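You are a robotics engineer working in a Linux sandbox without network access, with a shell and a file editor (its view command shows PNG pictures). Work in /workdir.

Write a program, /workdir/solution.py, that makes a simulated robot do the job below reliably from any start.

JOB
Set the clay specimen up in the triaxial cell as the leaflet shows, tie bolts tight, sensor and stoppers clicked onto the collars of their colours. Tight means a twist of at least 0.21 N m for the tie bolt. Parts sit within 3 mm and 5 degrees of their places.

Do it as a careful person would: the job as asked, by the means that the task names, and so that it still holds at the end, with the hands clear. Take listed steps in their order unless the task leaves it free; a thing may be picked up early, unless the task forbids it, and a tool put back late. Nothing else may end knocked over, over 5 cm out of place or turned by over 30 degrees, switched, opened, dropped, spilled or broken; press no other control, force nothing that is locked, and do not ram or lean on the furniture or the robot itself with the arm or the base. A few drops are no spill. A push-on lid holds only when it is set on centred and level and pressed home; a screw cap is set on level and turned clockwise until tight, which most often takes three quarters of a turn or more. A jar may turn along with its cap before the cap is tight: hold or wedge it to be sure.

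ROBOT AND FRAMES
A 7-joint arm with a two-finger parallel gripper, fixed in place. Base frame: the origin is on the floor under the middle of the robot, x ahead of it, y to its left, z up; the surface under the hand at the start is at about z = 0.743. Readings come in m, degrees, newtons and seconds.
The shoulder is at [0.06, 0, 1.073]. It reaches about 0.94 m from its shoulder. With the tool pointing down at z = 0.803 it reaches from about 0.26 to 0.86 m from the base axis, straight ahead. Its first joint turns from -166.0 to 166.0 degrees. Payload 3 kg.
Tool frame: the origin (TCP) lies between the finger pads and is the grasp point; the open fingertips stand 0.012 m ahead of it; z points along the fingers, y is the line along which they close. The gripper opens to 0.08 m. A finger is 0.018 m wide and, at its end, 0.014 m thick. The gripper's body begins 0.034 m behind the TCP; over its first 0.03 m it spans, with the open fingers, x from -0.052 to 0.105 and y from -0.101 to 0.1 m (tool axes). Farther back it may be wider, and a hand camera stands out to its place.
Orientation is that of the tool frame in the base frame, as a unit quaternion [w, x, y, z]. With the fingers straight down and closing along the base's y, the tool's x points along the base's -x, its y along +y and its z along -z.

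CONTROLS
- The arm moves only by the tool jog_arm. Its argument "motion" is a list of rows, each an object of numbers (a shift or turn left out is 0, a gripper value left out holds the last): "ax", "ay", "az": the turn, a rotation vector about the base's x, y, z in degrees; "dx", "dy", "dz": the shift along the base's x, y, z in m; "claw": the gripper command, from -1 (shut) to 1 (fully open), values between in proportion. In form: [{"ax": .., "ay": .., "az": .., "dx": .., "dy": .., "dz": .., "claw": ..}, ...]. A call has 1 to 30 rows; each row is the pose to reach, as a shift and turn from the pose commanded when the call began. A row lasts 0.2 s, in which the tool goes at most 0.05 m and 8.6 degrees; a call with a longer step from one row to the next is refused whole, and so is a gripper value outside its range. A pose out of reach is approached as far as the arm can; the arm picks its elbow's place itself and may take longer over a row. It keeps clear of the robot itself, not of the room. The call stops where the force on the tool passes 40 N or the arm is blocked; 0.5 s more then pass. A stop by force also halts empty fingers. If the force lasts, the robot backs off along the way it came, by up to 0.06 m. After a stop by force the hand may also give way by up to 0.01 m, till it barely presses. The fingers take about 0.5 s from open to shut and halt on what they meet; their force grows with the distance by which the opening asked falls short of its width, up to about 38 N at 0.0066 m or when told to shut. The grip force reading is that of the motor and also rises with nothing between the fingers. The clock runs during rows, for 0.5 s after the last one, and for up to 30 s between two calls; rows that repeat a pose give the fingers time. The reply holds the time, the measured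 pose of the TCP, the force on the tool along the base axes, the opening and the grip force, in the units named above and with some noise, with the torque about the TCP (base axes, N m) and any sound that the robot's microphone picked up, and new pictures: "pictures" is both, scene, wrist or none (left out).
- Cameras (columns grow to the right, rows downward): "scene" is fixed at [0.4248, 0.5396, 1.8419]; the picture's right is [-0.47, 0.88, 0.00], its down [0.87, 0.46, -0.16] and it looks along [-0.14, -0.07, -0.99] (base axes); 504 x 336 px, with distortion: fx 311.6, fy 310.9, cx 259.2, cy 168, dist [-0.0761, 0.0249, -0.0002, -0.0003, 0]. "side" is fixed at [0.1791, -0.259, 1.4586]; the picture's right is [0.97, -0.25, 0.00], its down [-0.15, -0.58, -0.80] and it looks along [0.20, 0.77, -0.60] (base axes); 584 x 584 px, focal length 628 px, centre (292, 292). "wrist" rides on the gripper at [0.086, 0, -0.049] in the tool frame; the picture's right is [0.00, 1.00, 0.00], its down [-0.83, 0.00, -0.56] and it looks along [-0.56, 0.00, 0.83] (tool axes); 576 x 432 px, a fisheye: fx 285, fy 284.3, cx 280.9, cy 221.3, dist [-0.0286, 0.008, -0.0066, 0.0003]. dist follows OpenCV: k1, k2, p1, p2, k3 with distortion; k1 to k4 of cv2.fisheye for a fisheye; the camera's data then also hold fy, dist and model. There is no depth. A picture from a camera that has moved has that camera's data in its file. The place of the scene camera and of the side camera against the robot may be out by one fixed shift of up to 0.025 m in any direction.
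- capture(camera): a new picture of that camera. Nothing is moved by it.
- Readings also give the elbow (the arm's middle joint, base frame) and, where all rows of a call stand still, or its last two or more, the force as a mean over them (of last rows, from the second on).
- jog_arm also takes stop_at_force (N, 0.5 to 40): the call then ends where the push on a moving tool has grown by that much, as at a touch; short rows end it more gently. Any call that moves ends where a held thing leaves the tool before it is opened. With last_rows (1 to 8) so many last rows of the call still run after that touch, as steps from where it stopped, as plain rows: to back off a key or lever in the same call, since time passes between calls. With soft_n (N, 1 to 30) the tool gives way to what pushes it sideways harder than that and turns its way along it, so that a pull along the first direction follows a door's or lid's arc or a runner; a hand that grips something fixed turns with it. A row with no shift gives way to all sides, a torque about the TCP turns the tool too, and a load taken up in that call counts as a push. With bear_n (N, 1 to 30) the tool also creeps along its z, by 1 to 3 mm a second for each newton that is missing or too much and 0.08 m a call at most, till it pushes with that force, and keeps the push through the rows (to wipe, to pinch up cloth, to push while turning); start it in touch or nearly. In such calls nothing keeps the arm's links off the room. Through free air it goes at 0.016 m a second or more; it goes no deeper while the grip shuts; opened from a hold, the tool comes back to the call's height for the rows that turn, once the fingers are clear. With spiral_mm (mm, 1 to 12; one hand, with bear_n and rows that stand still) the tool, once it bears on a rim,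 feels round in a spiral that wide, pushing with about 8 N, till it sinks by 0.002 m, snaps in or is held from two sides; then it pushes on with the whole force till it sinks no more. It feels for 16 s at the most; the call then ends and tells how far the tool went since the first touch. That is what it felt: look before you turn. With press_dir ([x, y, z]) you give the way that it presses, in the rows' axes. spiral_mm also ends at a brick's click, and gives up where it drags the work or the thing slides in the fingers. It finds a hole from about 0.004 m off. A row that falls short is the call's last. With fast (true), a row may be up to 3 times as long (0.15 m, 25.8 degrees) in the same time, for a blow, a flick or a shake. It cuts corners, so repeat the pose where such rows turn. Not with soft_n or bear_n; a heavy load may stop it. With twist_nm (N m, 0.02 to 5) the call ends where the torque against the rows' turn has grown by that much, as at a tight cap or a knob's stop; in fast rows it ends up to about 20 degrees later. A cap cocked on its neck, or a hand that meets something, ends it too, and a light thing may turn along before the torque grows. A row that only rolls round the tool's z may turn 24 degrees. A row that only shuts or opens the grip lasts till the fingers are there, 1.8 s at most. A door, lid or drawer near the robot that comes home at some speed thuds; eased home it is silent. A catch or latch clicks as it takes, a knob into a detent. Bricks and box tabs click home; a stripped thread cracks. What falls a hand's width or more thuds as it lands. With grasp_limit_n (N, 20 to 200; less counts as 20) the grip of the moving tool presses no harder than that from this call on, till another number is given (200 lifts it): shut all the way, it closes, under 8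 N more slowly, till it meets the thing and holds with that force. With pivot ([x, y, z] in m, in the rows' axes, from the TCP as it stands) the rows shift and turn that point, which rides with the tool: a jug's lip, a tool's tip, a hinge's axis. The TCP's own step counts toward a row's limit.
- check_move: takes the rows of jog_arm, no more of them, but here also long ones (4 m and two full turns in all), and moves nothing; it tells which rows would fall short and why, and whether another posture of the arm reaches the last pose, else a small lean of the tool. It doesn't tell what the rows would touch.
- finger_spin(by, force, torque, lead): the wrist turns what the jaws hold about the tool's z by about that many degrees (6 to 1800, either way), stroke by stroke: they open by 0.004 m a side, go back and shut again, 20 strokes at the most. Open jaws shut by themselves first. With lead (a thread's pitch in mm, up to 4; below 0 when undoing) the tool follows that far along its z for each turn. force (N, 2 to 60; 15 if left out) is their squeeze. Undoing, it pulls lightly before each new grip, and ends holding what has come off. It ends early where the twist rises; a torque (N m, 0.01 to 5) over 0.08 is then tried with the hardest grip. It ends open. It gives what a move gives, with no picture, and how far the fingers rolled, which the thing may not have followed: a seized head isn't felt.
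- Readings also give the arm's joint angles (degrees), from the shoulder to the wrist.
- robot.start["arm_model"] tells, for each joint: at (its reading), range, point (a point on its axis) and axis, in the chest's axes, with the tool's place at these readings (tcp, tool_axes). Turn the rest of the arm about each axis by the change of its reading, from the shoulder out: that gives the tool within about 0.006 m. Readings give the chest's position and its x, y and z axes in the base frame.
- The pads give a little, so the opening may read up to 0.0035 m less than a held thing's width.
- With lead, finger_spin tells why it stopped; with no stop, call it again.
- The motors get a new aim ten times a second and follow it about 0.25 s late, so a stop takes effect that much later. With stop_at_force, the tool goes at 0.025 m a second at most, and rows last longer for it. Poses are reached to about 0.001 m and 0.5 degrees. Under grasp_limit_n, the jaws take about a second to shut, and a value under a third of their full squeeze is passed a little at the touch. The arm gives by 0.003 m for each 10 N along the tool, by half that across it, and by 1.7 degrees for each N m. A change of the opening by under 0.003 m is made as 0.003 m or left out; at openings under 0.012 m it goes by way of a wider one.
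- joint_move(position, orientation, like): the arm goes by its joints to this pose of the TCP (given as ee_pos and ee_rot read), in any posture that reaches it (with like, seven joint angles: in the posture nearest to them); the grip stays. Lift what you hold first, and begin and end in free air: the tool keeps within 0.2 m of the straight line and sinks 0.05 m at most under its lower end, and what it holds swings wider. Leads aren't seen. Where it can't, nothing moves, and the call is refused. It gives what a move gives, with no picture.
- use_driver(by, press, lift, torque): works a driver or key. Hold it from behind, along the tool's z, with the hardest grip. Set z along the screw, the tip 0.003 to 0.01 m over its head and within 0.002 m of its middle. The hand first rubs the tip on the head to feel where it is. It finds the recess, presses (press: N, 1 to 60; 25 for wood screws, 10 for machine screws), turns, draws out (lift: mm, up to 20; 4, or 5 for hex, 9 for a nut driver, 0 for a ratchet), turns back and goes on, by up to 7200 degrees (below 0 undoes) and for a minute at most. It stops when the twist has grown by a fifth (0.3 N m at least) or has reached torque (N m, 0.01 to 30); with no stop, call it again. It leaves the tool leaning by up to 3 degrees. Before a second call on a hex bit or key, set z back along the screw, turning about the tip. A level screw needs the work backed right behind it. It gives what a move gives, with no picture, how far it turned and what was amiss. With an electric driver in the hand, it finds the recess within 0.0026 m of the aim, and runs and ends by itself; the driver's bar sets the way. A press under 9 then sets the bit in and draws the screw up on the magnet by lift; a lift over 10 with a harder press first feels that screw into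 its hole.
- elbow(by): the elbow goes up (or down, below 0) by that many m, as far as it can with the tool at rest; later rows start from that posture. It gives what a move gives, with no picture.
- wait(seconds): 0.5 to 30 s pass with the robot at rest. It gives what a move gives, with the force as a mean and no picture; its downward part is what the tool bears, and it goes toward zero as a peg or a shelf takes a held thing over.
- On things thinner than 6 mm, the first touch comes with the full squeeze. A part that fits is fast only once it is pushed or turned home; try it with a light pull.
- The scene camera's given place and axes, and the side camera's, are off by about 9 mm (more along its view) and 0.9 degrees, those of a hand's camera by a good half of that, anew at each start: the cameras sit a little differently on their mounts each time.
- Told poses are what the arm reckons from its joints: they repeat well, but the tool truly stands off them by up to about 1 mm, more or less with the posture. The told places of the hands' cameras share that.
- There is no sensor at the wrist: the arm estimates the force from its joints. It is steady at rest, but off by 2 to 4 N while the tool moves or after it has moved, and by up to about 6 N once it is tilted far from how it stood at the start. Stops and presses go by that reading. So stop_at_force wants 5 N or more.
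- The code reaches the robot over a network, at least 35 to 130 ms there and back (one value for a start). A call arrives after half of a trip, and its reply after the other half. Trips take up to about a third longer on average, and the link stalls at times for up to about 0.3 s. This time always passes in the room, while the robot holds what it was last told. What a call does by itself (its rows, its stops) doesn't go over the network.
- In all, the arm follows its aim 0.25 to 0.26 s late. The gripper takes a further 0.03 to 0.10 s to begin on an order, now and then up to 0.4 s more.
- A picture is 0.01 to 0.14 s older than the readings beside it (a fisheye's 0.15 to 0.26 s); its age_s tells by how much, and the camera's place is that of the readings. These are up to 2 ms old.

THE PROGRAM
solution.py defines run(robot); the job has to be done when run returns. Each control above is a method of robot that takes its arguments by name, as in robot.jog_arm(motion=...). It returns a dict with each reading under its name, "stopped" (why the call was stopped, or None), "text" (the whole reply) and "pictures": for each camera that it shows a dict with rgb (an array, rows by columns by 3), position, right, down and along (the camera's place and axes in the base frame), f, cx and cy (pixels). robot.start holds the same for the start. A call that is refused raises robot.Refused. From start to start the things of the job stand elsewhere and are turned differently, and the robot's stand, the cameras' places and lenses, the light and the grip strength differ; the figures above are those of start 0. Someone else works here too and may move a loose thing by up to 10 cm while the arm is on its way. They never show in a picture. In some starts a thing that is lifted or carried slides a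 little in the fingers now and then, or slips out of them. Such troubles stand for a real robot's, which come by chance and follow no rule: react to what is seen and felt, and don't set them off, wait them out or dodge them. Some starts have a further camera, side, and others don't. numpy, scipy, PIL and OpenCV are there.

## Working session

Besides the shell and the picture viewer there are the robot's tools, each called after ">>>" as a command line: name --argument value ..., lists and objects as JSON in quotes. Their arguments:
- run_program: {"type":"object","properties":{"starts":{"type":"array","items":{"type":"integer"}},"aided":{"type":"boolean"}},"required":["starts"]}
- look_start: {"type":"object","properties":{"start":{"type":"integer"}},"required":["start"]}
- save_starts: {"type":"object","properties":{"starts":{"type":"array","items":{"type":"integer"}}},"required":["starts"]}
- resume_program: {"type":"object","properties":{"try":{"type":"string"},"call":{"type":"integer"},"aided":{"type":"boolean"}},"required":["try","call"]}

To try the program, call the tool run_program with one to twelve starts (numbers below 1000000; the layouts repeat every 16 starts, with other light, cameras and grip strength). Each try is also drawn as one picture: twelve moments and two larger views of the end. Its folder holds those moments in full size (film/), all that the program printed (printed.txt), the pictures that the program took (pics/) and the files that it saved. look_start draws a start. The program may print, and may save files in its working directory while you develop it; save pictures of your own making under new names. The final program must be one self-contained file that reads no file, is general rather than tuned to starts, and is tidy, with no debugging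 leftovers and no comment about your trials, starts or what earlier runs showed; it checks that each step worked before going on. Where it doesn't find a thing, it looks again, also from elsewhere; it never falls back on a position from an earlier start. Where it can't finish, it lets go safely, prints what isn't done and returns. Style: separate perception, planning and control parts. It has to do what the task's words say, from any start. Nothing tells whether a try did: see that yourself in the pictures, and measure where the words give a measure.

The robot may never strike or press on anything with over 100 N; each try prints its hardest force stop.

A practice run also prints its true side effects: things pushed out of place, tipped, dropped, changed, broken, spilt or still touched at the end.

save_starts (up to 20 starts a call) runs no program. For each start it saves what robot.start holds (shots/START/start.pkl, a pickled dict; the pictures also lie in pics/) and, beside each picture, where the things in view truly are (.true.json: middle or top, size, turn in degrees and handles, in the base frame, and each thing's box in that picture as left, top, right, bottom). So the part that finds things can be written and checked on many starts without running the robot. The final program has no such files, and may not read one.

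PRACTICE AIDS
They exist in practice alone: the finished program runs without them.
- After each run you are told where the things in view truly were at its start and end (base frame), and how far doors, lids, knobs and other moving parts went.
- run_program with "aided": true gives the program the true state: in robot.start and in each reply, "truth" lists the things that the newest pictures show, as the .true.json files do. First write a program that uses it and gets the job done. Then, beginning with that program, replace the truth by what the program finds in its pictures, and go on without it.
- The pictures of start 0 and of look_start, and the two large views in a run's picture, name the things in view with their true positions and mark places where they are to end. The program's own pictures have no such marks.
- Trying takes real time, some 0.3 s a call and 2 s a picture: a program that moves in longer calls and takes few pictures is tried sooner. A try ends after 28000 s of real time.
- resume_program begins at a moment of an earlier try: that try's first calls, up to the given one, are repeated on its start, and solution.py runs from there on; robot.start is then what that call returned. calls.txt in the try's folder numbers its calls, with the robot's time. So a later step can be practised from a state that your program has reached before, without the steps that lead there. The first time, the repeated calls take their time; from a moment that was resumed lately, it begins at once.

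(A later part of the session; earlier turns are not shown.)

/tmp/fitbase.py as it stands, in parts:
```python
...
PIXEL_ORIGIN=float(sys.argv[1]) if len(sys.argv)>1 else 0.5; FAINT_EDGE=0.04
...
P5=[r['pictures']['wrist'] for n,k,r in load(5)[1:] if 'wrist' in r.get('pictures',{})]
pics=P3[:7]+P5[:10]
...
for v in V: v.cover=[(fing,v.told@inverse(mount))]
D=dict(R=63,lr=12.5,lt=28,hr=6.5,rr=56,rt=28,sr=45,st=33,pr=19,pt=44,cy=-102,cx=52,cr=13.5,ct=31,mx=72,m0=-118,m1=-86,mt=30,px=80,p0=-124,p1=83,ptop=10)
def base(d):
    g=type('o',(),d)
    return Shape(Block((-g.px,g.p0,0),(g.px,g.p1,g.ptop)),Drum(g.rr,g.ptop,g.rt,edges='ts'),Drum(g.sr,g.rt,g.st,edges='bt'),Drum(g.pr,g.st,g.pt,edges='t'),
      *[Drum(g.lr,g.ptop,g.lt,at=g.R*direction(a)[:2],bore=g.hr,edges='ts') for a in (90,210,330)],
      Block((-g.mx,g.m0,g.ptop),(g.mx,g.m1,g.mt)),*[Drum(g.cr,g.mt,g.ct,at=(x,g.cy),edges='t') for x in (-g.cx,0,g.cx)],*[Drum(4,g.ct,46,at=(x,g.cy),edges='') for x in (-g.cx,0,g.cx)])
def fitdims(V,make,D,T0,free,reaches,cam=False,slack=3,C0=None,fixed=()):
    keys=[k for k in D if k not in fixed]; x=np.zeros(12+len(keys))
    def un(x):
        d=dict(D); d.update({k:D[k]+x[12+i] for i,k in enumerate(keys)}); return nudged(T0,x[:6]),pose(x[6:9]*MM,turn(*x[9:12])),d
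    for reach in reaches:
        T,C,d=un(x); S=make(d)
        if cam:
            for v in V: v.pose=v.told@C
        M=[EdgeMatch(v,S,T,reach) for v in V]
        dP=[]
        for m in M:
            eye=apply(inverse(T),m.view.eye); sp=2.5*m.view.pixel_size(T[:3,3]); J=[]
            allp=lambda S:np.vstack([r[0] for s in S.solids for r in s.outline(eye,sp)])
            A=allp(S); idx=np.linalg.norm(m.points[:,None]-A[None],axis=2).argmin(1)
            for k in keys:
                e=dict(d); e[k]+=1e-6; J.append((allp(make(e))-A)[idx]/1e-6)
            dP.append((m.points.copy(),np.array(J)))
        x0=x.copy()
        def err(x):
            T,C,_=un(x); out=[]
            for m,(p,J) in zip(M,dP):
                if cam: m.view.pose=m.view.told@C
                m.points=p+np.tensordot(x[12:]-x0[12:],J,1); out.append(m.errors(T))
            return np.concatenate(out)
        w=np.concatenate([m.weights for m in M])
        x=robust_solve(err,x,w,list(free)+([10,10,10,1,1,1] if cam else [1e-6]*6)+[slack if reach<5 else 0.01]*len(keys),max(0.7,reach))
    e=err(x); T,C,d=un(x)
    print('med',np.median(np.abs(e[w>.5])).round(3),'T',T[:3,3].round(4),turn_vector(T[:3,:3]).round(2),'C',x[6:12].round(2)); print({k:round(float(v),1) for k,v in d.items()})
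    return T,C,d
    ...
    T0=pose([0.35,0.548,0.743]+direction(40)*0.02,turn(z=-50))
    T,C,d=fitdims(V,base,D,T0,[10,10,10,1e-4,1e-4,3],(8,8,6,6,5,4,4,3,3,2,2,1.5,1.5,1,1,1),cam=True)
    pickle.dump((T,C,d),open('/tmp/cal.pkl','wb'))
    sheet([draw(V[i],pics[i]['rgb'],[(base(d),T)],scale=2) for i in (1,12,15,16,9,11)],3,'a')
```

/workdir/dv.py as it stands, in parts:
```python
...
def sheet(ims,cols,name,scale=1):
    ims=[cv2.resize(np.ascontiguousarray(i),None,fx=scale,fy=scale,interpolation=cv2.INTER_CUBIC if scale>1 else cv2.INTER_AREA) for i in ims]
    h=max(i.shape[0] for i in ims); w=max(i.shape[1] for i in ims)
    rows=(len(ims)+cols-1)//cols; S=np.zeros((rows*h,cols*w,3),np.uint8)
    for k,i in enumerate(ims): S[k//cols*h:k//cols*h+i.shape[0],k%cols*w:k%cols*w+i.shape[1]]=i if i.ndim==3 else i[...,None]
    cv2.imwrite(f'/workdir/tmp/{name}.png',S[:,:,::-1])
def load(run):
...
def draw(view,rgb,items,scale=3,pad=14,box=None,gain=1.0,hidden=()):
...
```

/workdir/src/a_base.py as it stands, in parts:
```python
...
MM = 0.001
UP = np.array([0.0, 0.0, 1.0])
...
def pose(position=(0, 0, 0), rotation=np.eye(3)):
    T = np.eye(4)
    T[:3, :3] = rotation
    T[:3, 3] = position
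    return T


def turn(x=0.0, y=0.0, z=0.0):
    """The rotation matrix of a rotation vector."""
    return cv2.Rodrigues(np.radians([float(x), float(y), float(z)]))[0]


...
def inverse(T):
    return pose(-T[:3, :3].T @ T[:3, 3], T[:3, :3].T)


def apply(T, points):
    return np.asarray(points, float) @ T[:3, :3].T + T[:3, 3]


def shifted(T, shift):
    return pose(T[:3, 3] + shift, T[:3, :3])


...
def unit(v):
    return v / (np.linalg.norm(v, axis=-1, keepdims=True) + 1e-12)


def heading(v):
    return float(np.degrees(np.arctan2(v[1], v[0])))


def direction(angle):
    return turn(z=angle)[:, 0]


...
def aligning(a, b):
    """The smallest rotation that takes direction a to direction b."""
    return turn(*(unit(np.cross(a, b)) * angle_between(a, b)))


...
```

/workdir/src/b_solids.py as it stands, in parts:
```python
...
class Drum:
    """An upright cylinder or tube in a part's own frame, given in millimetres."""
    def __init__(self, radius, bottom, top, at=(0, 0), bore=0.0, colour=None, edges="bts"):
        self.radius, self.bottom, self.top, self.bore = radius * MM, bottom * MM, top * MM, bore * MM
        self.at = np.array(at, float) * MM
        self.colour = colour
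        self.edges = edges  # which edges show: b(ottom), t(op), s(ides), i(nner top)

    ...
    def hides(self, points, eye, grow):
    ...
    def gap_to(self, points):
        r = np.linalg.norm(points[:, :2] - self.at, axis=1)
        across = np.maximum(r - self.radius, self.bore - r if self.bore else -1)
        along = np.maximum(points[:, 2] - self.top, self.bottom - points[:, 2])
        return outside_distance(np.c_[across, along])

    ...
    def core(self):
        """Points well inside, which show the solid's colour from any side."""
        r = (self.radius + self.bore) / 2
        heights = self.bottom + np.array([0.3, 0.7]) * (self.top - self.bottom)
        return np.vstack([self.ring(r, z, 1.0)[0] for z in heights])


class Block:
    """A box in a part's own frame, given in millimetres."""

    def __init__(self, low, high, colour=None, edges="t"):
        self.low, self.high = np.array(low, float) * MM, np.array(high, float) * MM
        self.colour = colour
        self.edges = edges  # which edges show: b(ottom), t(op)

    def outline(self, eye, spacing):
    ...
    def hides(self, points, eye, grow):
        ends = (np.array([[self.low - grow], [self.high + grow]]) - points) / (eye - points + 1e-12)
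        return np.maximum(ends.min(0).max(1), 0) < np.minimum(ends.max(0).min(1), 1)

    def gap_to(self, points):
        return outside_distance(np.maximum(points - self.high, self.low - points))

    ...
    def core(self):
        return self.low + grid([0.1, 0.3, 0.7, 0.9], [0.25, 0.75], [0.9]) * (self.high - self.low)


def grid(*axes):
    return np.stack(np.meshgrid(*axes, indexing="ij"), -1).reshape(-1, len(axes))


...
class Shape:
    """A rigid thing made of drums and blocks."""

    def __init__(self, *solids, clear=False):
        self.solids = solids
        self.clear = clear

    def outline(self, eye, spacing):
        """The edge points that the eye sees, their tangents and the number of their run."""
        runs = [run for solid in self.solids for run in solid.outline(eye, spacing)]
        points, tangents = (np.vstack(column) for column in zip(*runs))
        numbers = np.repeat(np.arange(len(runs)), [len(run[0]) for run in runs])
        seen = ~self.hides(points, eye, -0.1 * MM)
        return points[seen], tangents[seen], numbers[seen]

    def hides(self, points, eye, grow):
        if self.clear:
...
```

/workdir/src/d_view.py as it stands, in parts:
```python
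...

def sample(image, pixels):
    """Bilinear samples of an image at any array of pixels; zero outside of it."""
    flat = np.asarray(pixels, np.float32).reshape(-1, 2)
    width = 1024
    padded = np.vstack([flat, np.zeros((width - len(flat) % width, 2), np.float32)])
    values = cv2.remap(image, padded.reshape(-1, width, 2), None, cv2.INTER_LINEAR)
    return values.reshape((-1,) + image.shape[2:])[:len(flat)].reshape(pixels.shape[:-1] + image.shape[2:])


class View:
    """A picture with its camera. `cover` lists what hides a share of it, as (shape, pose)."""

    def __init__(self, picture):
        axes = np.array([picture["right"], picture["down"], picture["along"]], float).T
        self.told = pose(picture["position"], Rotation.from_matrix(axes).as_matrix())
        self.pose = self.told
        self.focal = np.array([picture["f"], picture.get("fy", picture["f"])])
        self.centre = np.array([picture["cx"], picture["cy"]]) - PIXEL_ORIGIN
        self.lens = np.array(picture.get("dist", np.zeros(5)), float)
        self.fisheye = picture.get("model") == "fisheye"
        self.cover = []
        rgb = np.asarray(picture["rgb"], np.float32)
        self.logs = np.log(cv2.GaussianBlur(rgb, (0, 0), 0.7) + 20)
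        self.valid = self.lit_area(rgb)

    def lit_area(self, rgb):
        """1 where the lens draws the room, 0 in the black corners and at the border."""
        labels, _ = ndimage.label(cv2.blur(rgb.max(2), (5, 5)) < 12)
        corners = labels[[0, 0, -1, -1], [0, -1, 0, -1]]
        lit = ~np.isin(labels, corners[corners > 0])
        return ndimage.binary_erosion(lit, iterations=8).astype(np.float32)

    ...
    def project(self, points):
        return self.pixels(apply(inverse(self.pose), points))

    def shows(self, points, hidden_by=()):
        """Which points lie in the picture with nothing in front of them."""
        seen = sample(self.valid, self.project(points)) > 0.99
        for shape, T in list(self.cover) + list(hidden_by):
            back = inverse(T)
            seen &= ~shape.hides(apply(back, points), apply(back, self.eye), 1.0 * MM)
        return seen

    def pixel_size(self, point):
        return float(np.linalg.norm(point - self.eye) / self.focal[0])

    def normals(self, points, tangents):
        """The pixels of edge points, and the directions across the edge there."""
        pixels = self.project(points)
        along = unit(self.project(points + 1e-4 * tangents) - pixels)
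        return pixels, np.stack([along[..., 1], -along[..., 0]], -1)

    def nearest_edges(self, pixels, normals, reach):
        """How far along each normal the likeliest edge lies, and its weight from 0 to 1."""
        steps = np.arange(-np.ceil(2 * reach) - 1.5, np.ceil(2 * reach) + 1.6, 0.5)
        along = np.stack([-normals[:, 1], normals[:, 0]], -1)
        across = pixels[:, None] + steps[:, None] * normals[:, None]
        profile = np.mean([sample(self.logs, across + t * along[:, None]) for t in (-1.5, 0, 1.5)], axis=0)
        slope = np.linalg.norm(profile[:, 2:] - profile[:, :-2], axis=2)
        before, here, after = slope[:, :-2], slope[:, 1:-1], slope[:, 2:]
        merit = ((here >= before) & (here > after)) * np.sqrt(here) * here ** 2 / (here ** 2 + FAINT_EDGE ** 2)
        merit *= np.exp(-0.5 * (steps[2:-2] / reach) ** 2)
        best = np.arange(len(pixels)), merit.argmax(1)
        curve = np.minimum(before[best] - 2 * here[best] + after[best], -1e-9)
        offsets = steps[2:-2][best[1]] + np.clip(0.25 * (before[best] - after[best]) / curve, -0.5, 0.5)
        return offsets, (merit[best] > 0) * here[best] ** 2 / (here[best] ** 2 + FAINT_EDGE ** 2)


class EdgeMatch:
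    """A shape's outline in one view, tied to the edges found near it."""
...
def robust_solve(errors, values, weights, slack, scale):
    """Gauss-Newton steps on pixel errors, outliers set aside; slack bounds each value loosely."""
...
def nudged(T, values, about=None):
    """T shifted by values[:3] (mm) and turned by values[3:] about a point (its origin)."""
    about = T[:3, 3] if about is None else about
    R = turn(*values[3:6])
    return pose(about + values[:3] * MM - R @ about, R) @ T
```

View /workdir/tmp/a.png

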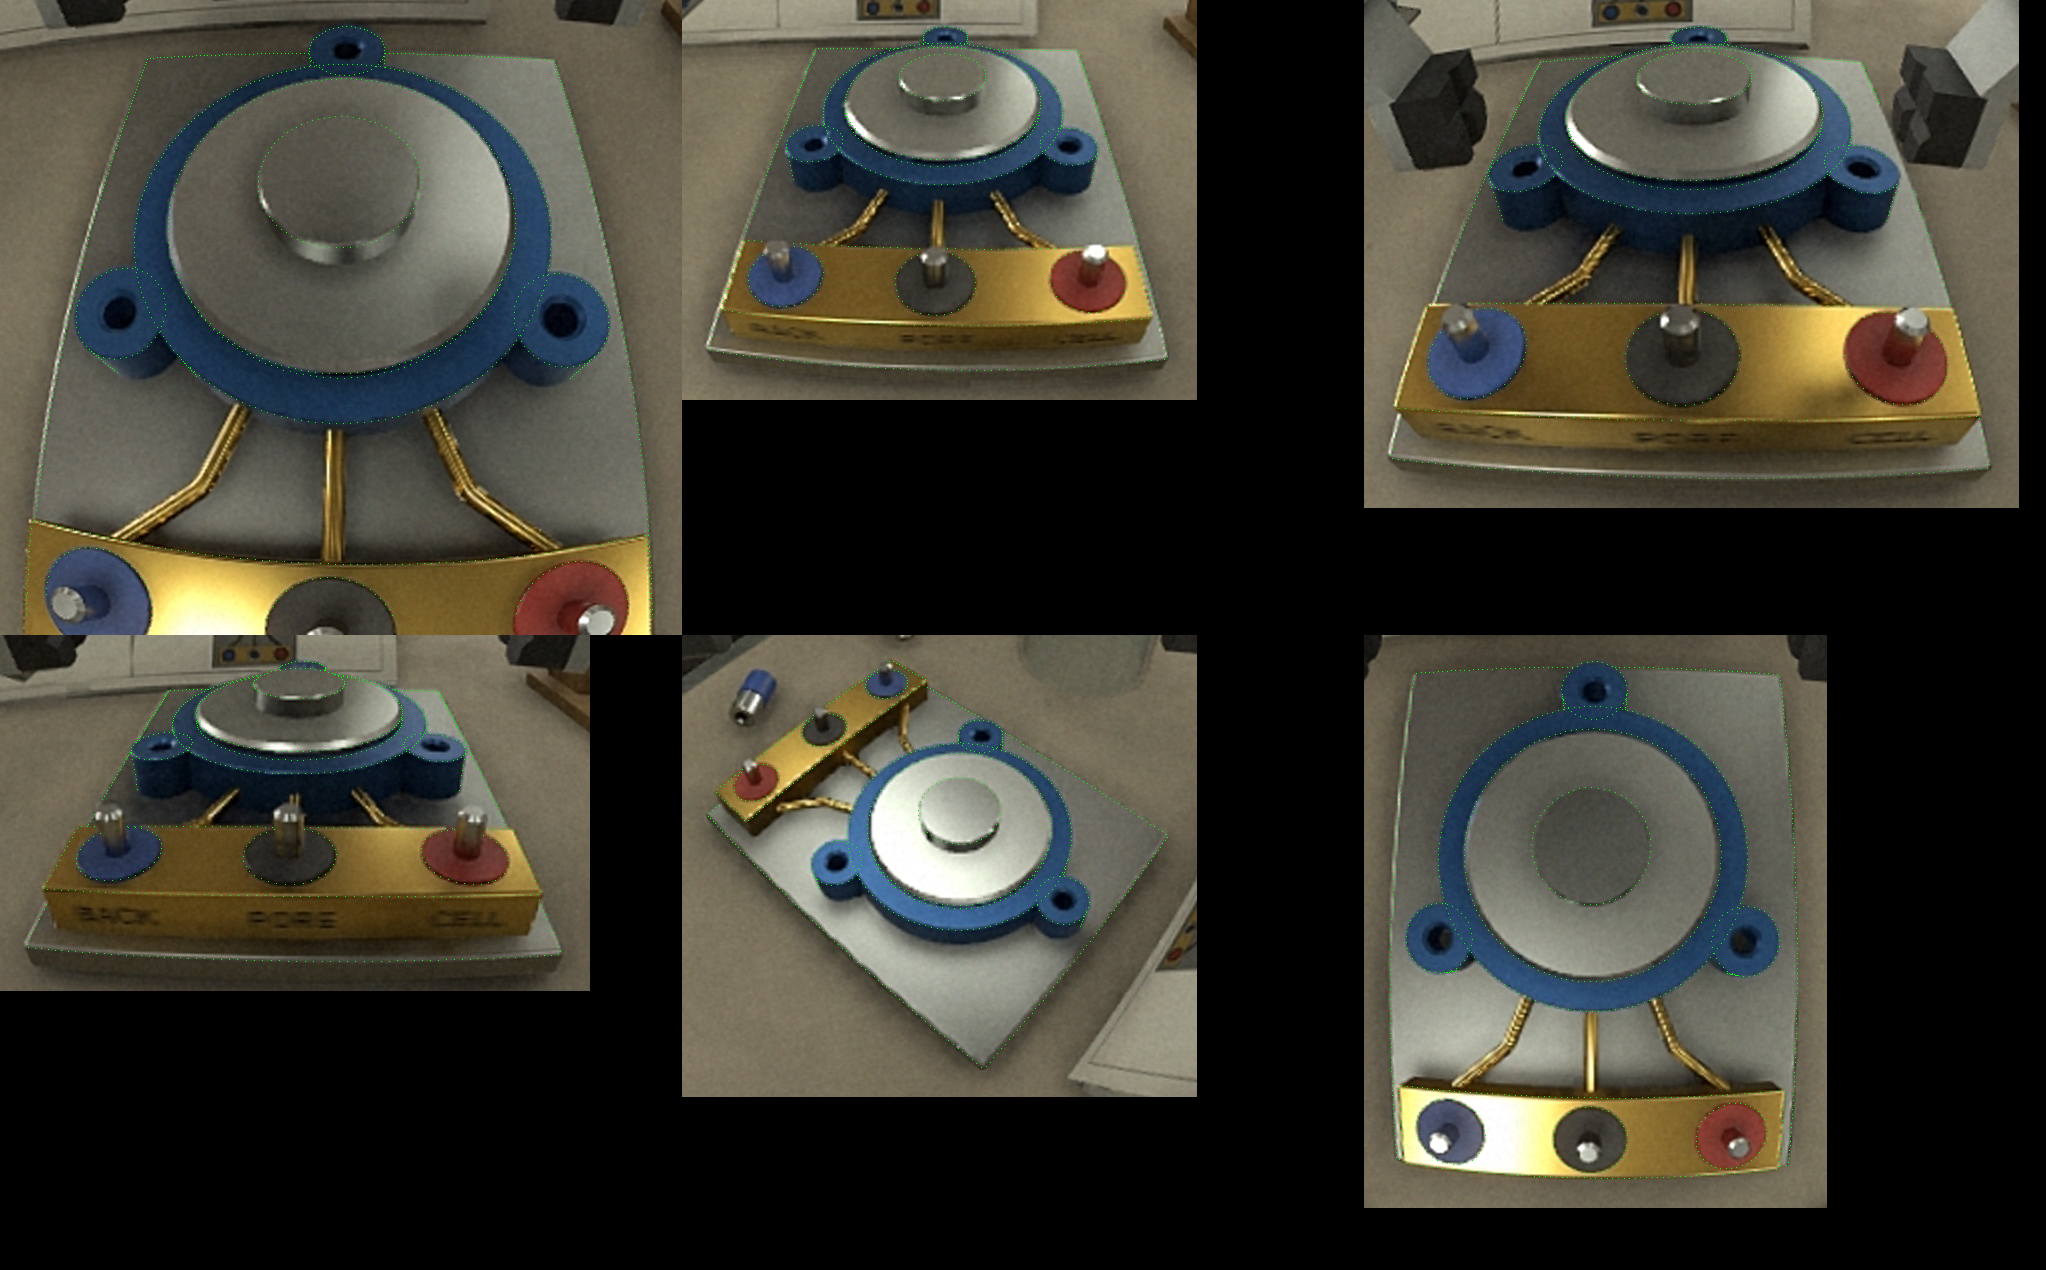

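```bash
cd /workdir; python3 - <<'E'
s=open('src/d_view.py').read()
s=s.replace(' - PIXEL_ORIGIN','')
s=s.replace("self.logs = np.log(cv2.GaussianBlur(rgb, (0, 0), 0.7) + 20)","self.rgb = cv2.GaussianBlur(rgb, (0, 0), 0.7)")
s=s.replace("sample(self.logs, across","sample(self.rgb, across")
s=s.replace("        slope = np.linalg.norm(profile[:, 2:] - profile[:, :-2], axis=2)\n","        slope = np.linalg.norm((profile[:, 2:] - profile[:, :-2]) @ OPPONENTS, axis=2)\n        slope /= profile.mean((1, 2))[:, None] + 20\n")
s=s.replace("def sample(image","""FAINT_EDGE = 0.04  # a relative change of colour per pixel that the grain can make too
OPPONENTS = np.array([[0.58, 0.58, 0.58], [1.2, -1.2, 0], [0.7, 0.7, -1.4]], np.float32).T  # hue counts more


def sample(image""")
open('src/d_view.py','w').write(s)
s=open('src/b_solids.py').read()
s=s.replace("""        seen = ~self.hides(points, eye, -0.1 * MM)
""","""        seen = ~self.hides(points, eye, -0.1 * MM)
        for solid in self.fused:
            seen &= (solid.gap_to(points - 0.2 * MM * UP) > -0.1 * MM) | (solid.gap_to(points) > 0.1 * MM)
""").replace("""def __init__(self, *solids, clear=False):
        self.solids = solids
""","""def __init__(self, *solids, fused=(), clear=False):
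        self.solids = solids + tuple(fused)
        self.fused = fused  # solids cast in one piece, with no edges between their tops
""")
open('src/b_solids.py','w').write(s)
s=open('/tmp/fitbase.py').read()
s=s.replace("Drum(g.rr,g.ptop,g.rt,edges='ts'),Drum(g.sr,g.rt,g.st,edges='bt')","Drum(g.sr,g.rt+.3,g.st,edges='bt')").replace("*[Drum(g.lr,g.ptop,g.lt,at=g.R*direction(a)[:2],bore=g.hr,edges='ts') for a in (90,210,330)],","").replace("edges='') for x in (-g.cx,0,g.cx)])","edges='') for x in (-g.cx,0,g.cx)],fused=[Drum(g.rr,g.ptop,g.rt,edges='ts')]+[Drum(g.lr,g.ptop,g.rt,at=g.R*direction(a)[:2],edges='ts') for a in (90,210,330)])").replace("1e-6; J","1e-8; J").replace("[idx]/1e-6","[idx]/1e-8").replace("lt=28,hr=6.5,","").replace("fitdims(V,base,D,T0,[10,10,10,1e-4,1e-4,3]","fitdims(V,base,dict(D,R=62,cx=50,rt=30,st=33,ct=31,lr=12,rr=55,mx=70),T0,[10,10,10,1e-4,1e-4,3]").replace("cam=True)\n    pickle","cam=True,fixed=('rt',))\n    pickle")
open('/tmp/fitbase.py','w').write(s)
E
python3 /tmp/fitbase.py; cat > /tmp/fitrest.py <<'E'
import sys; sys.path.insert(0,'/tmp')
from fitbase import *
TB,C,d=pickle.load(open('/tmp/cal.pkl','rb')); Z=TB[2,3]
ims=[]
def go(pics,make,D,T0,free,fixed=(),show=(0,1)):
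    V=[View(p) for p in pics]
    for v in V: v.cover=[(fing,v.told@inverse(mount))]; v.pose=v.told@C
    T,_,d=fitdims(V,lambda d:make(type('o',(),d)),D,T0,free,(6,5,4,3,3,2,2,1.5,1.5,1,1),fixed=fixed)
    for i in show:
        im=draw(V[i],pics[i]['rgb'],[(make(type('o',(),d)),T)],scale=3,gain=1.4); k=330/max(im.shape); ims.append(cv2.resize(np.ascontiguousarray(im),None,fx=k,fy=k,interpolation=cv2.INTER_AREA))
    return T
o=1e-4
go([P5[21],P3[19],P3[20],P3[23],P3[21],P3[22]],lambda g:Shape(Drum(g.br,g.t+.3,g.bt,bore=g.bi,edges='tsi'),fused=[Drum(g.r,g.b,g.t)]+[Drum(g.lr,g.b,g.t,at=g.R*direction(a)[:2]) for a in (90,210,330)]),dict(br=16,bt=42,bi=9,r=55,b=6,t=18,lr=12,R=62),pose([0.118,0.816,Z]-direction(51)*.009,turn(z=-39)),[10,10,o,o,o,5])
go([P5[22],P3[21],P5[1],P3[4],P3[3]],lambda g:Shape(Drum(g.r,0,g.t,bore=g.i,edges='btsi'),clear=True),dict(r=50,i=45,t=130),pose([0.208,0.68,Z]),[5,5,o,o,o,o])
go([P5[17],P5[18]],lambda g:Shape(Drum(g.r,0,g.b,edges='bs'),Drum(g.R,g.b,g.t,bore=g.i,edges='btsi')),dict(r=6,b=77,t=89,R=12,i=5),pose([0.384,0.214,Z]),[5,5,o,o,o,o])
st=lambda g:Shape(Drum(g.r,0,g.b,edges='bs'),Drum(g.R,g.b,g.t-2,edges='bs'),Drum(g.c,g.t-2,g.t,edges='t'))
def lying(c,yaw,l): R=turn(z=yaw)@turn(y=90); return pose(np.r_[c,Z+.011]-R[:,2]*l/2,R)
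go(P5[11:14],st,dict(r=10,R=11,b=16,t=38,c=9),lying([0.226,0.442],161,.038),[5,5,o,o,o,5])
go(P5[14:17],st,dict(r=10,R=11,b=16,t=52,c=9),lying([0.316,0.36],135,.052),[5,5,o,o,o,5])
def rack(g):
    return Shape(Block((-135,-60,0),(135,60,g.t)),Block((g.x0,g.y0,g.t),(g.x1,g.y1,g.h)),*[Drum(19,22,g.dt,at=(x,g.dy)) for x in (g.d0,g.d1)],Drum(g.pr,g.t,g.pt,at=(g.bx,g.dy),edges='bs'),Drum(g.hr,g.h-1,g.h,at=(g.hx,g.hy),edges='t'))
Tr=pose([0.556,0.432,Z],turn(z=-39))@pose([0.095,0.03,0])
Tr=go([P3[16],P3[15],P3[17],P5[19],P5[20]],rack,dict(t=10,x0=-135,x1=95,y0=20,y1=50,h=45,dt=28.3,d0=-95,d1=-20,dy=-30,pr=8,pt=27,bx=50,hr=7,hx=-117,hy=35),Tr,[15,15,o,o,o,5])
for p in ([.617,.466,0],[.664,.428,0],[.71,.39,0],[.669,.34,0]): print(apply(inverse(Tr),p).round(4))
go([P3[18],P3[17],P3[16],P3[15]],lambda g:Shape(Drum(g.r,36,g.b,edges='s'),Drum(g.R,g.b,g.t)),dict(r=4,R=14,b=160,t=176),pose([0.664,0.428,Z+.01]),[5,5,o,2,2,o])
go([P3[22],P3[23]],lambda g:Shape(Drum(g.r,0,g.t)),dict(r=19,t=76),pose([0.083,0.642,Z]),[5,5,o,o,o,o])
go([P3[23],P3[22],P3[20]],lambda g:Shape(Drum(g.r,0,g.t)),dict(r=19,t=16),pose([0.005,0.747,Z]),[5,5,o,o,o,o])
sheet(ims,6,'a')
E
python3 /tmp/fitrest.py
```

```text
med 0.3 T [0.3659 0.5611 0.7433] [  0.    -0.   -50.07] C [-4.35 -0.22  0.27 -0.58  0.14 -0.37]
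{'R': 61.9, 'lr': 12.3, 'rr': 54.8, 'rt': 30.0, 'sr': 44.2, 'st': 33.3, 'pr': 19.1, 'pt': 44.0, 'cy': -101.8, 'cx': 50.0, 'cr': 13.0, 'ct': 30.3, 'mx': 69.3, 'm0': -117.3, 'm1': -86.0, 'mt': 28.9, 'px': 79.0, 'p0': -123.9, 'p1': 81.7, 'ptop': 11.0}
med 0.38 T [0.1113 0.8085 0.7433] [  0.     0.   -39.08] C [0. 0. 0. 0. 0. 0.]
{'br': 16.8, 'bt': 40.8, 'bi': 8.3, 'r': 54.8, 'b': 3.2, 't': 14.5, 'lr': 12.3, 'R': 62.0}
med 0.348 T [0.2077 0.6798 0.7433] [-0.  0. -0.] C [0. 0. 0. 0. 0. 0.]
{'r': 49.9, 'i': 44.6, 't': 129.4}
med 0.328 T [0.3844 0.2142 0.7433] [ 0. -0. -0.] C [0. 0. 0. 0. 0. 0.]
{'r': 6.0, 'b': 75.0, 't': 88.7, 'R': 11.8, 'i': 4.8}
med 0.486 T [0.2437 0.4367 0.7543] [-117.2    19.22  117.2 ] C [0. 0. 0. 0. 0. 0.]
{'r': 9.8, 'R': 10.9, 'b': 15.2, 't': 37.3, 'c': 9.2}
med 0.337 T [0.3336 0.3412 0.7543] [-100.77   41.85  100.77] C [0. 0. 0. 0. 0. 0.]
{'r': 9.9, 'R': 10.7, 'b': 15.6, 't': 51.6, 'c': 9.0}
med 0.267 T [0.6452 0.3953 0.7433] [ -0.     0.   -38.99] C [0. 0. 0. 0. 0. 0.]
{'t': 9.3, 'x0': -126.6, 'x1': 91.1, 'y0': 14.9, 'y1': 54.3, 'h': 44.2, 'dt': 27.2, 'd0': -92.0, 'd1': -16.9, 'dy': -27.8, 'pr': 8.9, 'pt': 27.0, 'bx': 53.3, 'hr': 6.5, 'hx': -112.0, 'hy': 35.0}
[-0.0665  0.0372 -0.7433]
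[-0.006   0.0372 -0.7433]
[ 0.0536  0.0367 -0.7433]
[ 0.0532 -0.028  -0.7433]
med 0.323 T [0.6618 0.4269 0.7533] [-0.89  1.17  0.  ] C [0. 0. 0. 0. 0. 0.]
{'r': 3.5, 'R': 13.4, 'b': 159.7, 't': 174.9}
med 0.196 T [0.0832 0.6425 0.7433] [-0.  0. -0.] C [0. 0. 0. 0. 0. 0.]
{'r': 18.9, 't': 74.6}
med 0.359 T [0.0054 0.7466 0.7433] [ 0.  0. -0.] C [0. 0. 0. 0. 0. 0.]
{'r': 18.5, 't': 15.5}
```

View /workdir/tmp/a.png

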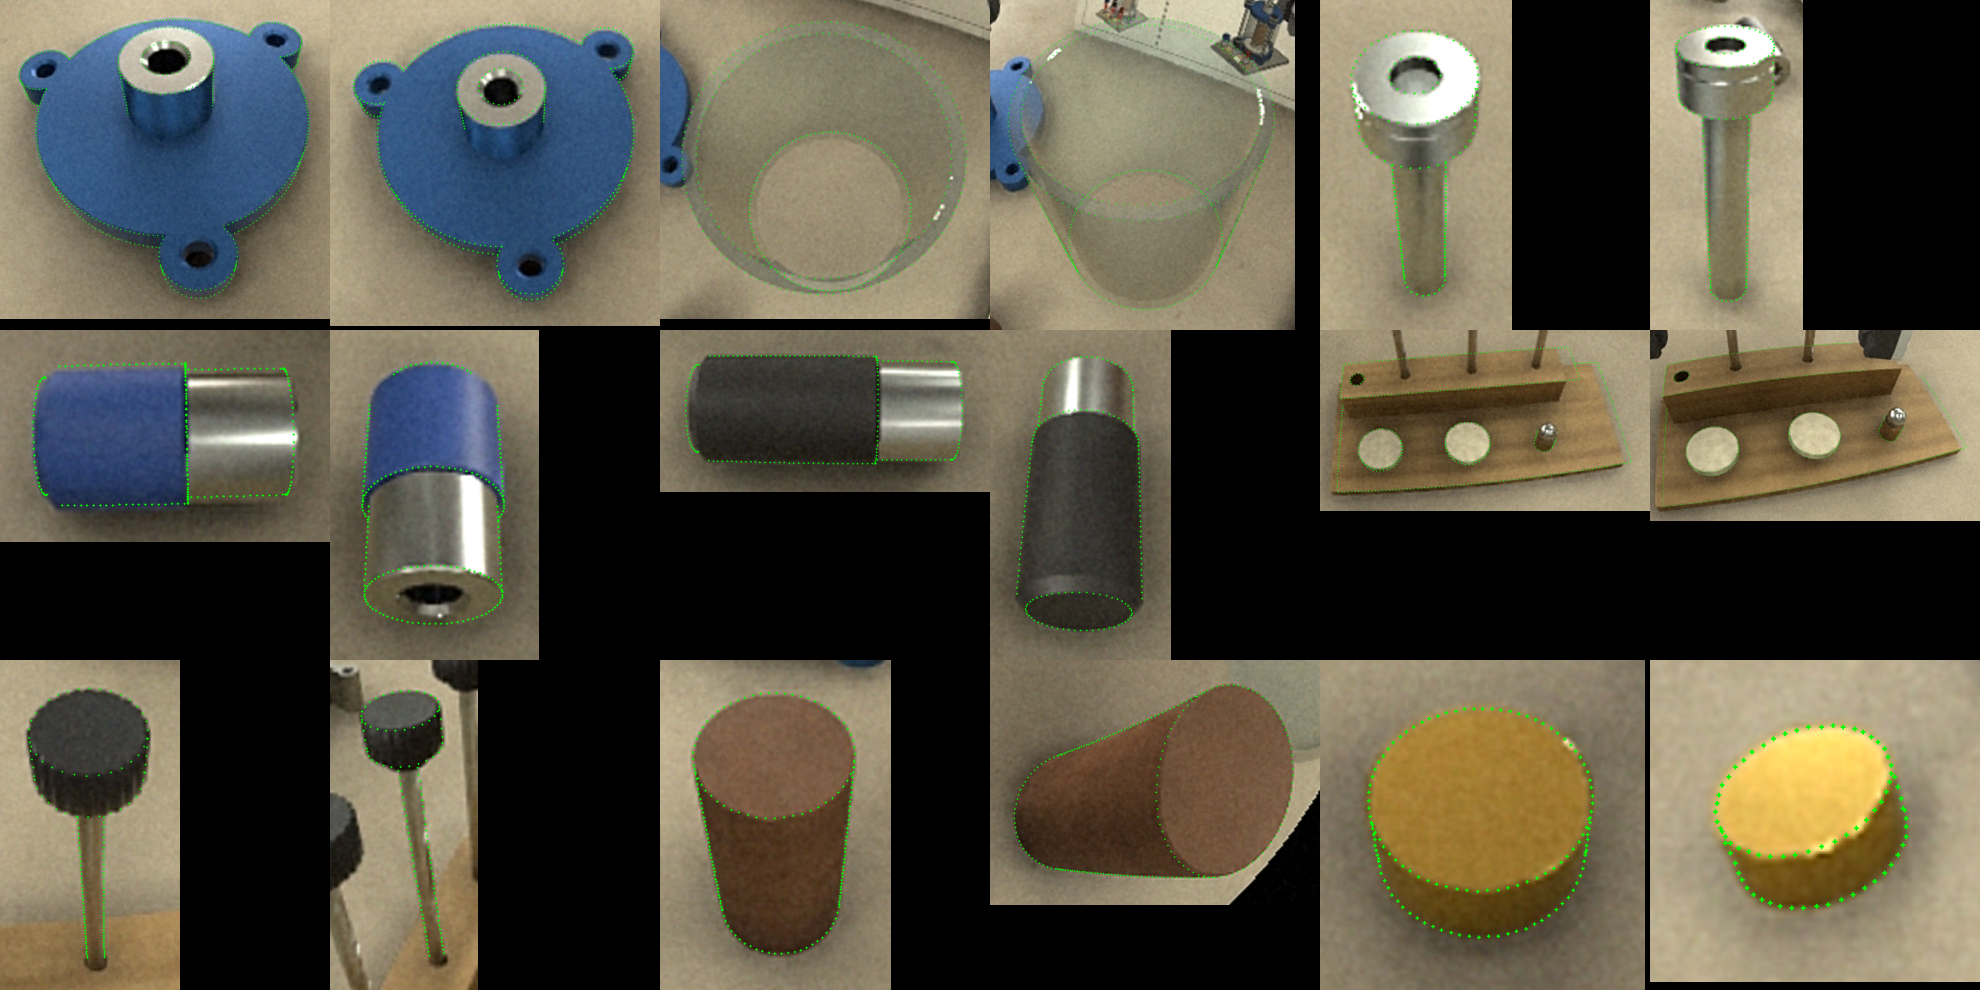

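```bash
cd /workdir; cat > src/c_parts.py <<'E'
# The cell base's frame: origin on the bench under the pedestal, y away from the collars.
LUG_ANGLES = (90, 210, 330)
LUGS = [62 * direction(angle)[:2] for angle in LUG_ANGLES]
COLLARS = [(-50, -101.9), (0, -101.9), (50, -101.9)]

BASE = Shape(
    Block((-79, -124, 0), (79, 81.7, 11)),
    Drum(44.2, 30.3, 33.3, edges="bt"),
    Drum(19, 33.3, 44, edges="t"),
    Block((-69.3, -117.4, 11), (69.3, -86.2, 29), colour="brass"),
    *[Drum(13, 29, 30.3, at, edges="t") for at in COLLARS],
    *[Drum(4.2, 30.3, 46, at, edges="") for at in COLLARS],
    fused=[Drum(54.8, 11, 30, bore=45, colour="blue", edges="ts")]
    + [Drum(12.3, 11, 30, at, edges="ts") for at in LUGS])
DISC = Shape(Drum(19, 0, 6.3))
SPECIMEN = Shape(Drum(18.9, 0.2, 75.8, colour="clay"))
PLATEN = Shape(Drum(18.7, 0.2, 15.8, colour="brass"))
WALL = Shape(Drum(50, 0, 130, bore=44.8, edges="btsi"), clear=True)
HEAD = Shape(
    Drum(16.8, 15.5, 41.8, bore=8.3, edges="ts"),
    fused=[Drum(54.8, 4, 15.2, bore=20, colour="blue")]
    + [Drum(12.3, 4, 15.2, at, bore=6, colour="blue") for at in LUGS])
BOLT = Shape(Drum(3.8, 0, 160, edges="bs"), Drum(13.5, 160.2, 175.8, colour="black"))
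PISTON = Shape(Drum(6, 0, 75.5, edges="bs"), Drum(11.9, 75.5, 89, bore=4.8, edges="btsi"))
BALL = Shape(Sphere(8))


def plug(length, colour):
    """A stopper or the sensor: a steel socket, mouth down, under a coloured cap."""
    return Shape(Drum(9.9, 0.2, 15.7, edges="bs"), Drum(10.9, 15.7, length - 2, colour=colour, edges="bs"),
                 Drum(9.1, length - 2, length - 0.2, edges="t"))


# The holder's frame: origin on the bench under its board, y toward the bolts.
HOLDER_DISCS = [(-92, -28, 22), (-17, -28, 22)]
HOLDER_BOLTS = [(-67, 35, 10), (-7, 35, 10), (53, 35, 10)]
HOLDER_BALL = (53, -28, 24.5)
HOLDER_PISTON = (-112, 35, 10)
HOLDER = Shape(
    Block((-135, -60, 0), (135, 60, 10)),
    Block((-127, 20, 10), (70, 50, 45)),
    Drum(6.5, 44, 45.2, HOLDER_PISTON[:2], edges="t"),
    Drum(9, 10, 26, HOLDER_BALL[:2], edges="s"),
    *[Drum(10, 10, 21.5, place[:2], edges="") for place in HOLDER_DISCS])


def fingers(gap):
    """The two fingers in the tool frame."""
    half = gap / MM / 2
    steps = [((-9, 0, -7), (9, 15, 12)), ((-10, 6, -18), (10, 23, -7)), ((-10.5, 7, -34), (10.5, 27, -18))]
    return [Block((x0, y, z0), (x1, y + y1 - y0, z1))
            for (x0, y0, z0), (x1, y1, z1) in steps for y in (half + y0, -half - y1)]


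PALM = [Block((-22, -102, -60), (22, 102, -34)), Block((-30, -104, -108), (30, 104, -60))]


E
python3 - <<'E'
s=open('src/b_solids.py').read()
s=s.replace('''class Block:''','''class Sphere(Drum):
    """A ball that rests on its frame's origin."""

    def __init__(self, radius):
        super().__init__(radius, 0, 2 * radius)

    def outline(self, eye, spacing):
        points, tangents = self.ring(self.radius, 0.0, spacing)
        R = aligning(UP, eye - self.radius * UP)
        return [(points @ R.T + self.radius * UP, tangents @ R.T)]

    def hides(self, points, eye, grow):
        ray, offset = unit(eye - points), self.radius * UP - points
        nearest = np.maximum((ray * offset).sum(1), 0)[:, None] * ray
        return np.linalg.norm(offset - nearest, axis=1) < 0.98 * self.radius + grow


class Block:''')
open('src/b_solids.py','w').write(s)
s=open('src/d_view.py').read()
s=s.replace('''        self.valid = self.lit_area(rgb)
''','''        self.valid = self.lit_area(rgb)
        self.edges = edge_directions(self.rgb) * self.valid[..., None]
        self.colours = colour_maps(self.rgb, self.valid)
''')
s=s.replace('''class View:''','''def ramp(value, low, high):
    return np.clip((value - low) / (high - low), 0, 1)


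def edge_directions(rgb):
    """For each pixel the doubled angle of its edge as a vector, near zero where no edge is."""
    image = np.log(cv2.GaussianBlur(rgb, (0, 0), 0.6) + 20) @ OPPONENTS
    gx, gy = (cv2.Sobel(image, cv2.CV_32F, *order, scale=1 / 8) for order in ((1, 0), (0, 1)))
    xx, yy, xy = (cv2.GaussianBlur(g.sum(2), (0, 0), 1.0) for g in (gx * gx, gy * gy, gx * gy))
    return np.dstack([xx - yy, 2 * xy]) / (xx + yy + 2 * np.median(xx + yy))[..., None]


def colour_maps(rgb, valid):
    """For each colour of the parts, how much each pixel looks like it (0 to 1)."""
    usual = np.median(rgb[valid > 0], axis=0)
    r, g, b = np.moveaxis(np.log(rgb + 4) - 0.5 * np.log(usual / usual.mean()), 2, 0)
    light = rgb.mean(2) / usual.mean()
    maps = {
        "blue": ramp(b - r, 0.25, 0.6) * ramp(b - g, 0.05, 0.2),
        "red": ramp(r - g, 0.5, 0.8) * ramp(g - b, 0.6, 0.4),
        "clay": ramp(r - g, 0.15, 0.3) * ramp(r - g, 0.9, 0.7) * ramp(g - b, 0.0, 0.15) * ramp(g - b, 0.9, 0.6),
        "brass": ramp(g - b, 0.35, 0.7) * ramp(r - g, -0.1, 0.05),
        "black": ramp(light, 0.8, 0.55) * ramp(np.abs(r - b), 0.55, 0.35),
    }
    return {name: (value * valid).astype(np.float32) for name, value in maps.items()}


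class View:''')
open('src/d_view.py','w').write(s)
E
cat > src/e_fit.py <<'E'
FIXED = 1e-4
ON_BENCH = (20, 20, FIXED, FIXED, FIXED, 10)  # slack of a fit: shifts in mm, then turns


def fit(shape, T, views, slack=ON_BENCH, reaches=(3, 2, 1.5, 1, 1), hidden_by=(), axes=None):
    """The pose near T at which the outline lies on the pictures' edges.

    The slack is given along the axes of the pose `axes`, and the shape turns about its origin.
    """
    axes = pose(T[:3, 3]) if axes is None else axes
    local = inverse(axes) @ T
    values = np.zeros(6)
    for reach in reaches:
        matches = [EdgeMatch(view, shape, axes @ nudged(local, values), reach, hidden_by) for view in views]

        def errors(trial):
            moved = axes @ nudged(local, trial)
            return np.concatenate([match.errors(moved) for match in matches])

        weights = np.concatenate([match.weights for match in matches])
        values = robust_solve(errors, values, weights, slack, reach)
    return axes @ nudged(local, values)


def colour_scores(shape, T, shifts, view):
    """How well the shape's colours show, for each shift of it."""
    scores = [sample(view.colours[solid.colour], view.project(apply(T, solid.core()) + shifts[:, None])).mean(1)
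              for solid in shape.solids if solid.colour]
    return np.mean(scores, axis=0) if scores else np.ones(len(shifts))


def match_scores(shape, T, shifts, views, hidden_by=(), spacing=4.0):
    """How well the pictures bear out the shape at T (0 to 1), for each shift of it."""
    edge, colour, total = np.zeros(len(shifts)), np.zeros(len(shifts)), 1e-9
    for view in views:
        points, tangents, _ = shape.outline(apply(inverse(T), view.eye), spacing * view.pixel_size(T[:3, 3]))
        points, tangents = apply(T, points), tangents @ T[:3, :3].T
        seen = view.shows(points, hidden_by)
        if seen.mean() < 0.25:
            continue
        nx, ny = view.normals(points[seen], tangents[seen])[1].T
        found = sample(view.edges, view.project(points[seen] + shifts[:, None]))
        edge += found[..., 0] @ (nx * nx - ny * ny) + found[..., 1] @ (2 * nx * ny)
        colour += colour_scores(shape, T, shifts, view) * seen.sum()
        total += seen.sum()
    return edge / total * (0.3 + 0.7 * ramp(colour / total, 0.05, 0.5))


def match_score(shape, T, views, hidden_by=()):
    return float(match_scores(shape, T, np.zeros((1, 3)), views, hidden_by, spacing=2.5)[0])


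def square_of_shifts(reach, step):
    side = np.arange(-round(reach / step), round(reach / step) + 1) * step
    return grid(side, side, [0.0])


def best_match(shape, poses, shifts, views, hidden_by=()):
    """The best of the poses under all the shifts, as (score, pose)."""
    results = []
    for T in poses:
        scores = match_scores(shape, T, shifts, views, hidden_by)
        results.append((float(scores.max()), shifted(T, shifts[scores.argmax()])))
    return max(results, key=lambda result: result[0])


def find_base(view, bench):
    """The cell base in one picture: a blue ring round a steel middle, as (score, pose)."""
    places = grid(np.arange(-1.0, 1.0, 0.006), np.arange(-1.0, 1.0, 0.006), [bench + 30 * MM])
    places = places[(np.linalg.norm(places[:, :2], axis=1) < 1.0) & view.shows(places)]
    spokes = np.array([direction(angle) for angle in range(0, 360, 30)])
    ring, middle = (sample(view.colours["blue"], view.project(places[:, None] + radius * spokes)).mean(1)
                    for radius in (50 * MM, 30 * MM))
    merit, results = ring - middle, []
    for _ in range(3):
        centre = places[merit.argmax()]
        merit[np.linalg.norm(places - centre, axis=1) < 0.05] = -1
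        poses = [pose(centre - 30 * MM * UP, turn(z=yaw)) for yaw in range(0, 360, 3)]
        _, T = best_match(BASE, poses, square_of_shifts(0.009, 0.003), [view])
        T = fit(BASE, T, [view], slack=(20, 20, 5, FIXED, FIXED, 10))
        results.append((match_score(BASE, T, [view]), T))
    return max(results, key=lambda result: result[0])


E
cat > /tmp/t.py <<'E'
import sys; sys.path.insert(0,'/workdir')
from dv import *
for f in ('a_base','b_solids','c_parts','d_view','e_fit'): exec(open(f'/workdir/src/{f}.py').read())
import time
ims=[]
for d in sorted(glob.glob('shots/*'),key=lambda s:int(s[6:])):
    s=pickle.load(open(d+'/start.pkl','rb')); t=time.time(); v=View(s['pictures']['scene']); sc,T=find_base(v,0.743)
    p=s['pictures']['wrist']; q=s['ee_rot']; R=Rot.from_quat(q[1:]+q[:1])
    print(d,round(sc,2),T[:3,3].round(3),round(heading(T[:3,0])),round(time.time()-t,1),'r',np.hypot(T[0,3]-.06,T[1,3]).round(2),'rel',round(heading(T[:3,1])-heading(T[:3,3]-[.06,0,0])),list(s['pictures']),R.inv().apply(p['position']-s['ee_pos']).round(3),p['f'],p['along'].round(2))
    im=draw(v,s['pictures']['scene']['rgb'],[(BASE,T)],scale=2,pad=5); ims.append(im)
sheet(ims,9,'a')
E
```

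```text
(no output)
```

>>> save_starts --starts '[16,17,18,19,20,21,22,23,24,25,26,27,28,29,30,31,42,58,1005,500012]'

```text
shots/16: start.pkl, pics/000_scene.true.json, pics/000_wrist.true.json, pics/000_side.true.json
shots/17: start.pkl, pics/000_scene.true.json, pics/000_wrist.true.json, pics/000_side.true.json
shots/18: start.pkl, pics/000_scene.true.json, pics/000_wrist.true.json, pics/000_side.true.json
shots/19: start.pkl, pics/000_scene.true.json, pics/000_wrist.true.json, pics/000_side.true.json
shots/20: start.pkl, pics/000_scene.true.json, pics/000_wrist.true.json, pics/000_side.true.json
shots/21: start.pkl, pics/000_scene.true.json, pics/000_wrist.true.json, pics/000_side.true.json
shots/22: start.pkl, pics/000_scene.true.json, pics/000_wrist.true.json, pics/000_side.true.json
shots/23: start.pkl, pics/000_scene.true.json, pics/000_wrist.true.json, pics/000_side.true.json
shots/24: start.pkl, pics/000_scene.true.json, pics/000_wrist.true.json, pics/000_side.true.json
shots/25: start.pkl, pics/000_scene.true.json, pics/000_wrist.true.json, pics/000_side.true.json
shots/26: start.pkl, pics/000_scene.true.json, pics/000_wrist.true.json, pics/000_side.true.json
shots/27: start.pkl, pics/000_scene.true.json, pics/000_wrist.true.json, pics/000_side.true.json
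shots/28: start.pkl, pics/000_scene.true.json, pics/000_wrist.true.json, pics/000_side.true.json
shots/29: start.pkl, pics/000_scene.true.json, pics/000_wrist.true.json, pics/000_side.true.json
shots/30: start.pkl, pics/000_scene.true.json, pics/000_wrist.true.json, pics/000_side.true.json
shots/31: start.pkl, pics/000_scene.true.json, pics/000_wrist.true.json, pics/000_side.true.json
shots/42: start.pkl, pics/000_scene.true.json, pics/000_wrist.true.json, pics/000_side.true.json
shots/58: start.pkl, pics/000_scene.true.json, pics/000_wrist.true.json, pics/000_side.true.json
shots/1005: start.pkl, pics/000_scene.true.json, pics/000_wrist.true.json, pics/000_side.true.json
shots/500012: start.pkl, pics/000_scene.true.json, pics/000_wrist.true.json, pics/000_side.true.json
```

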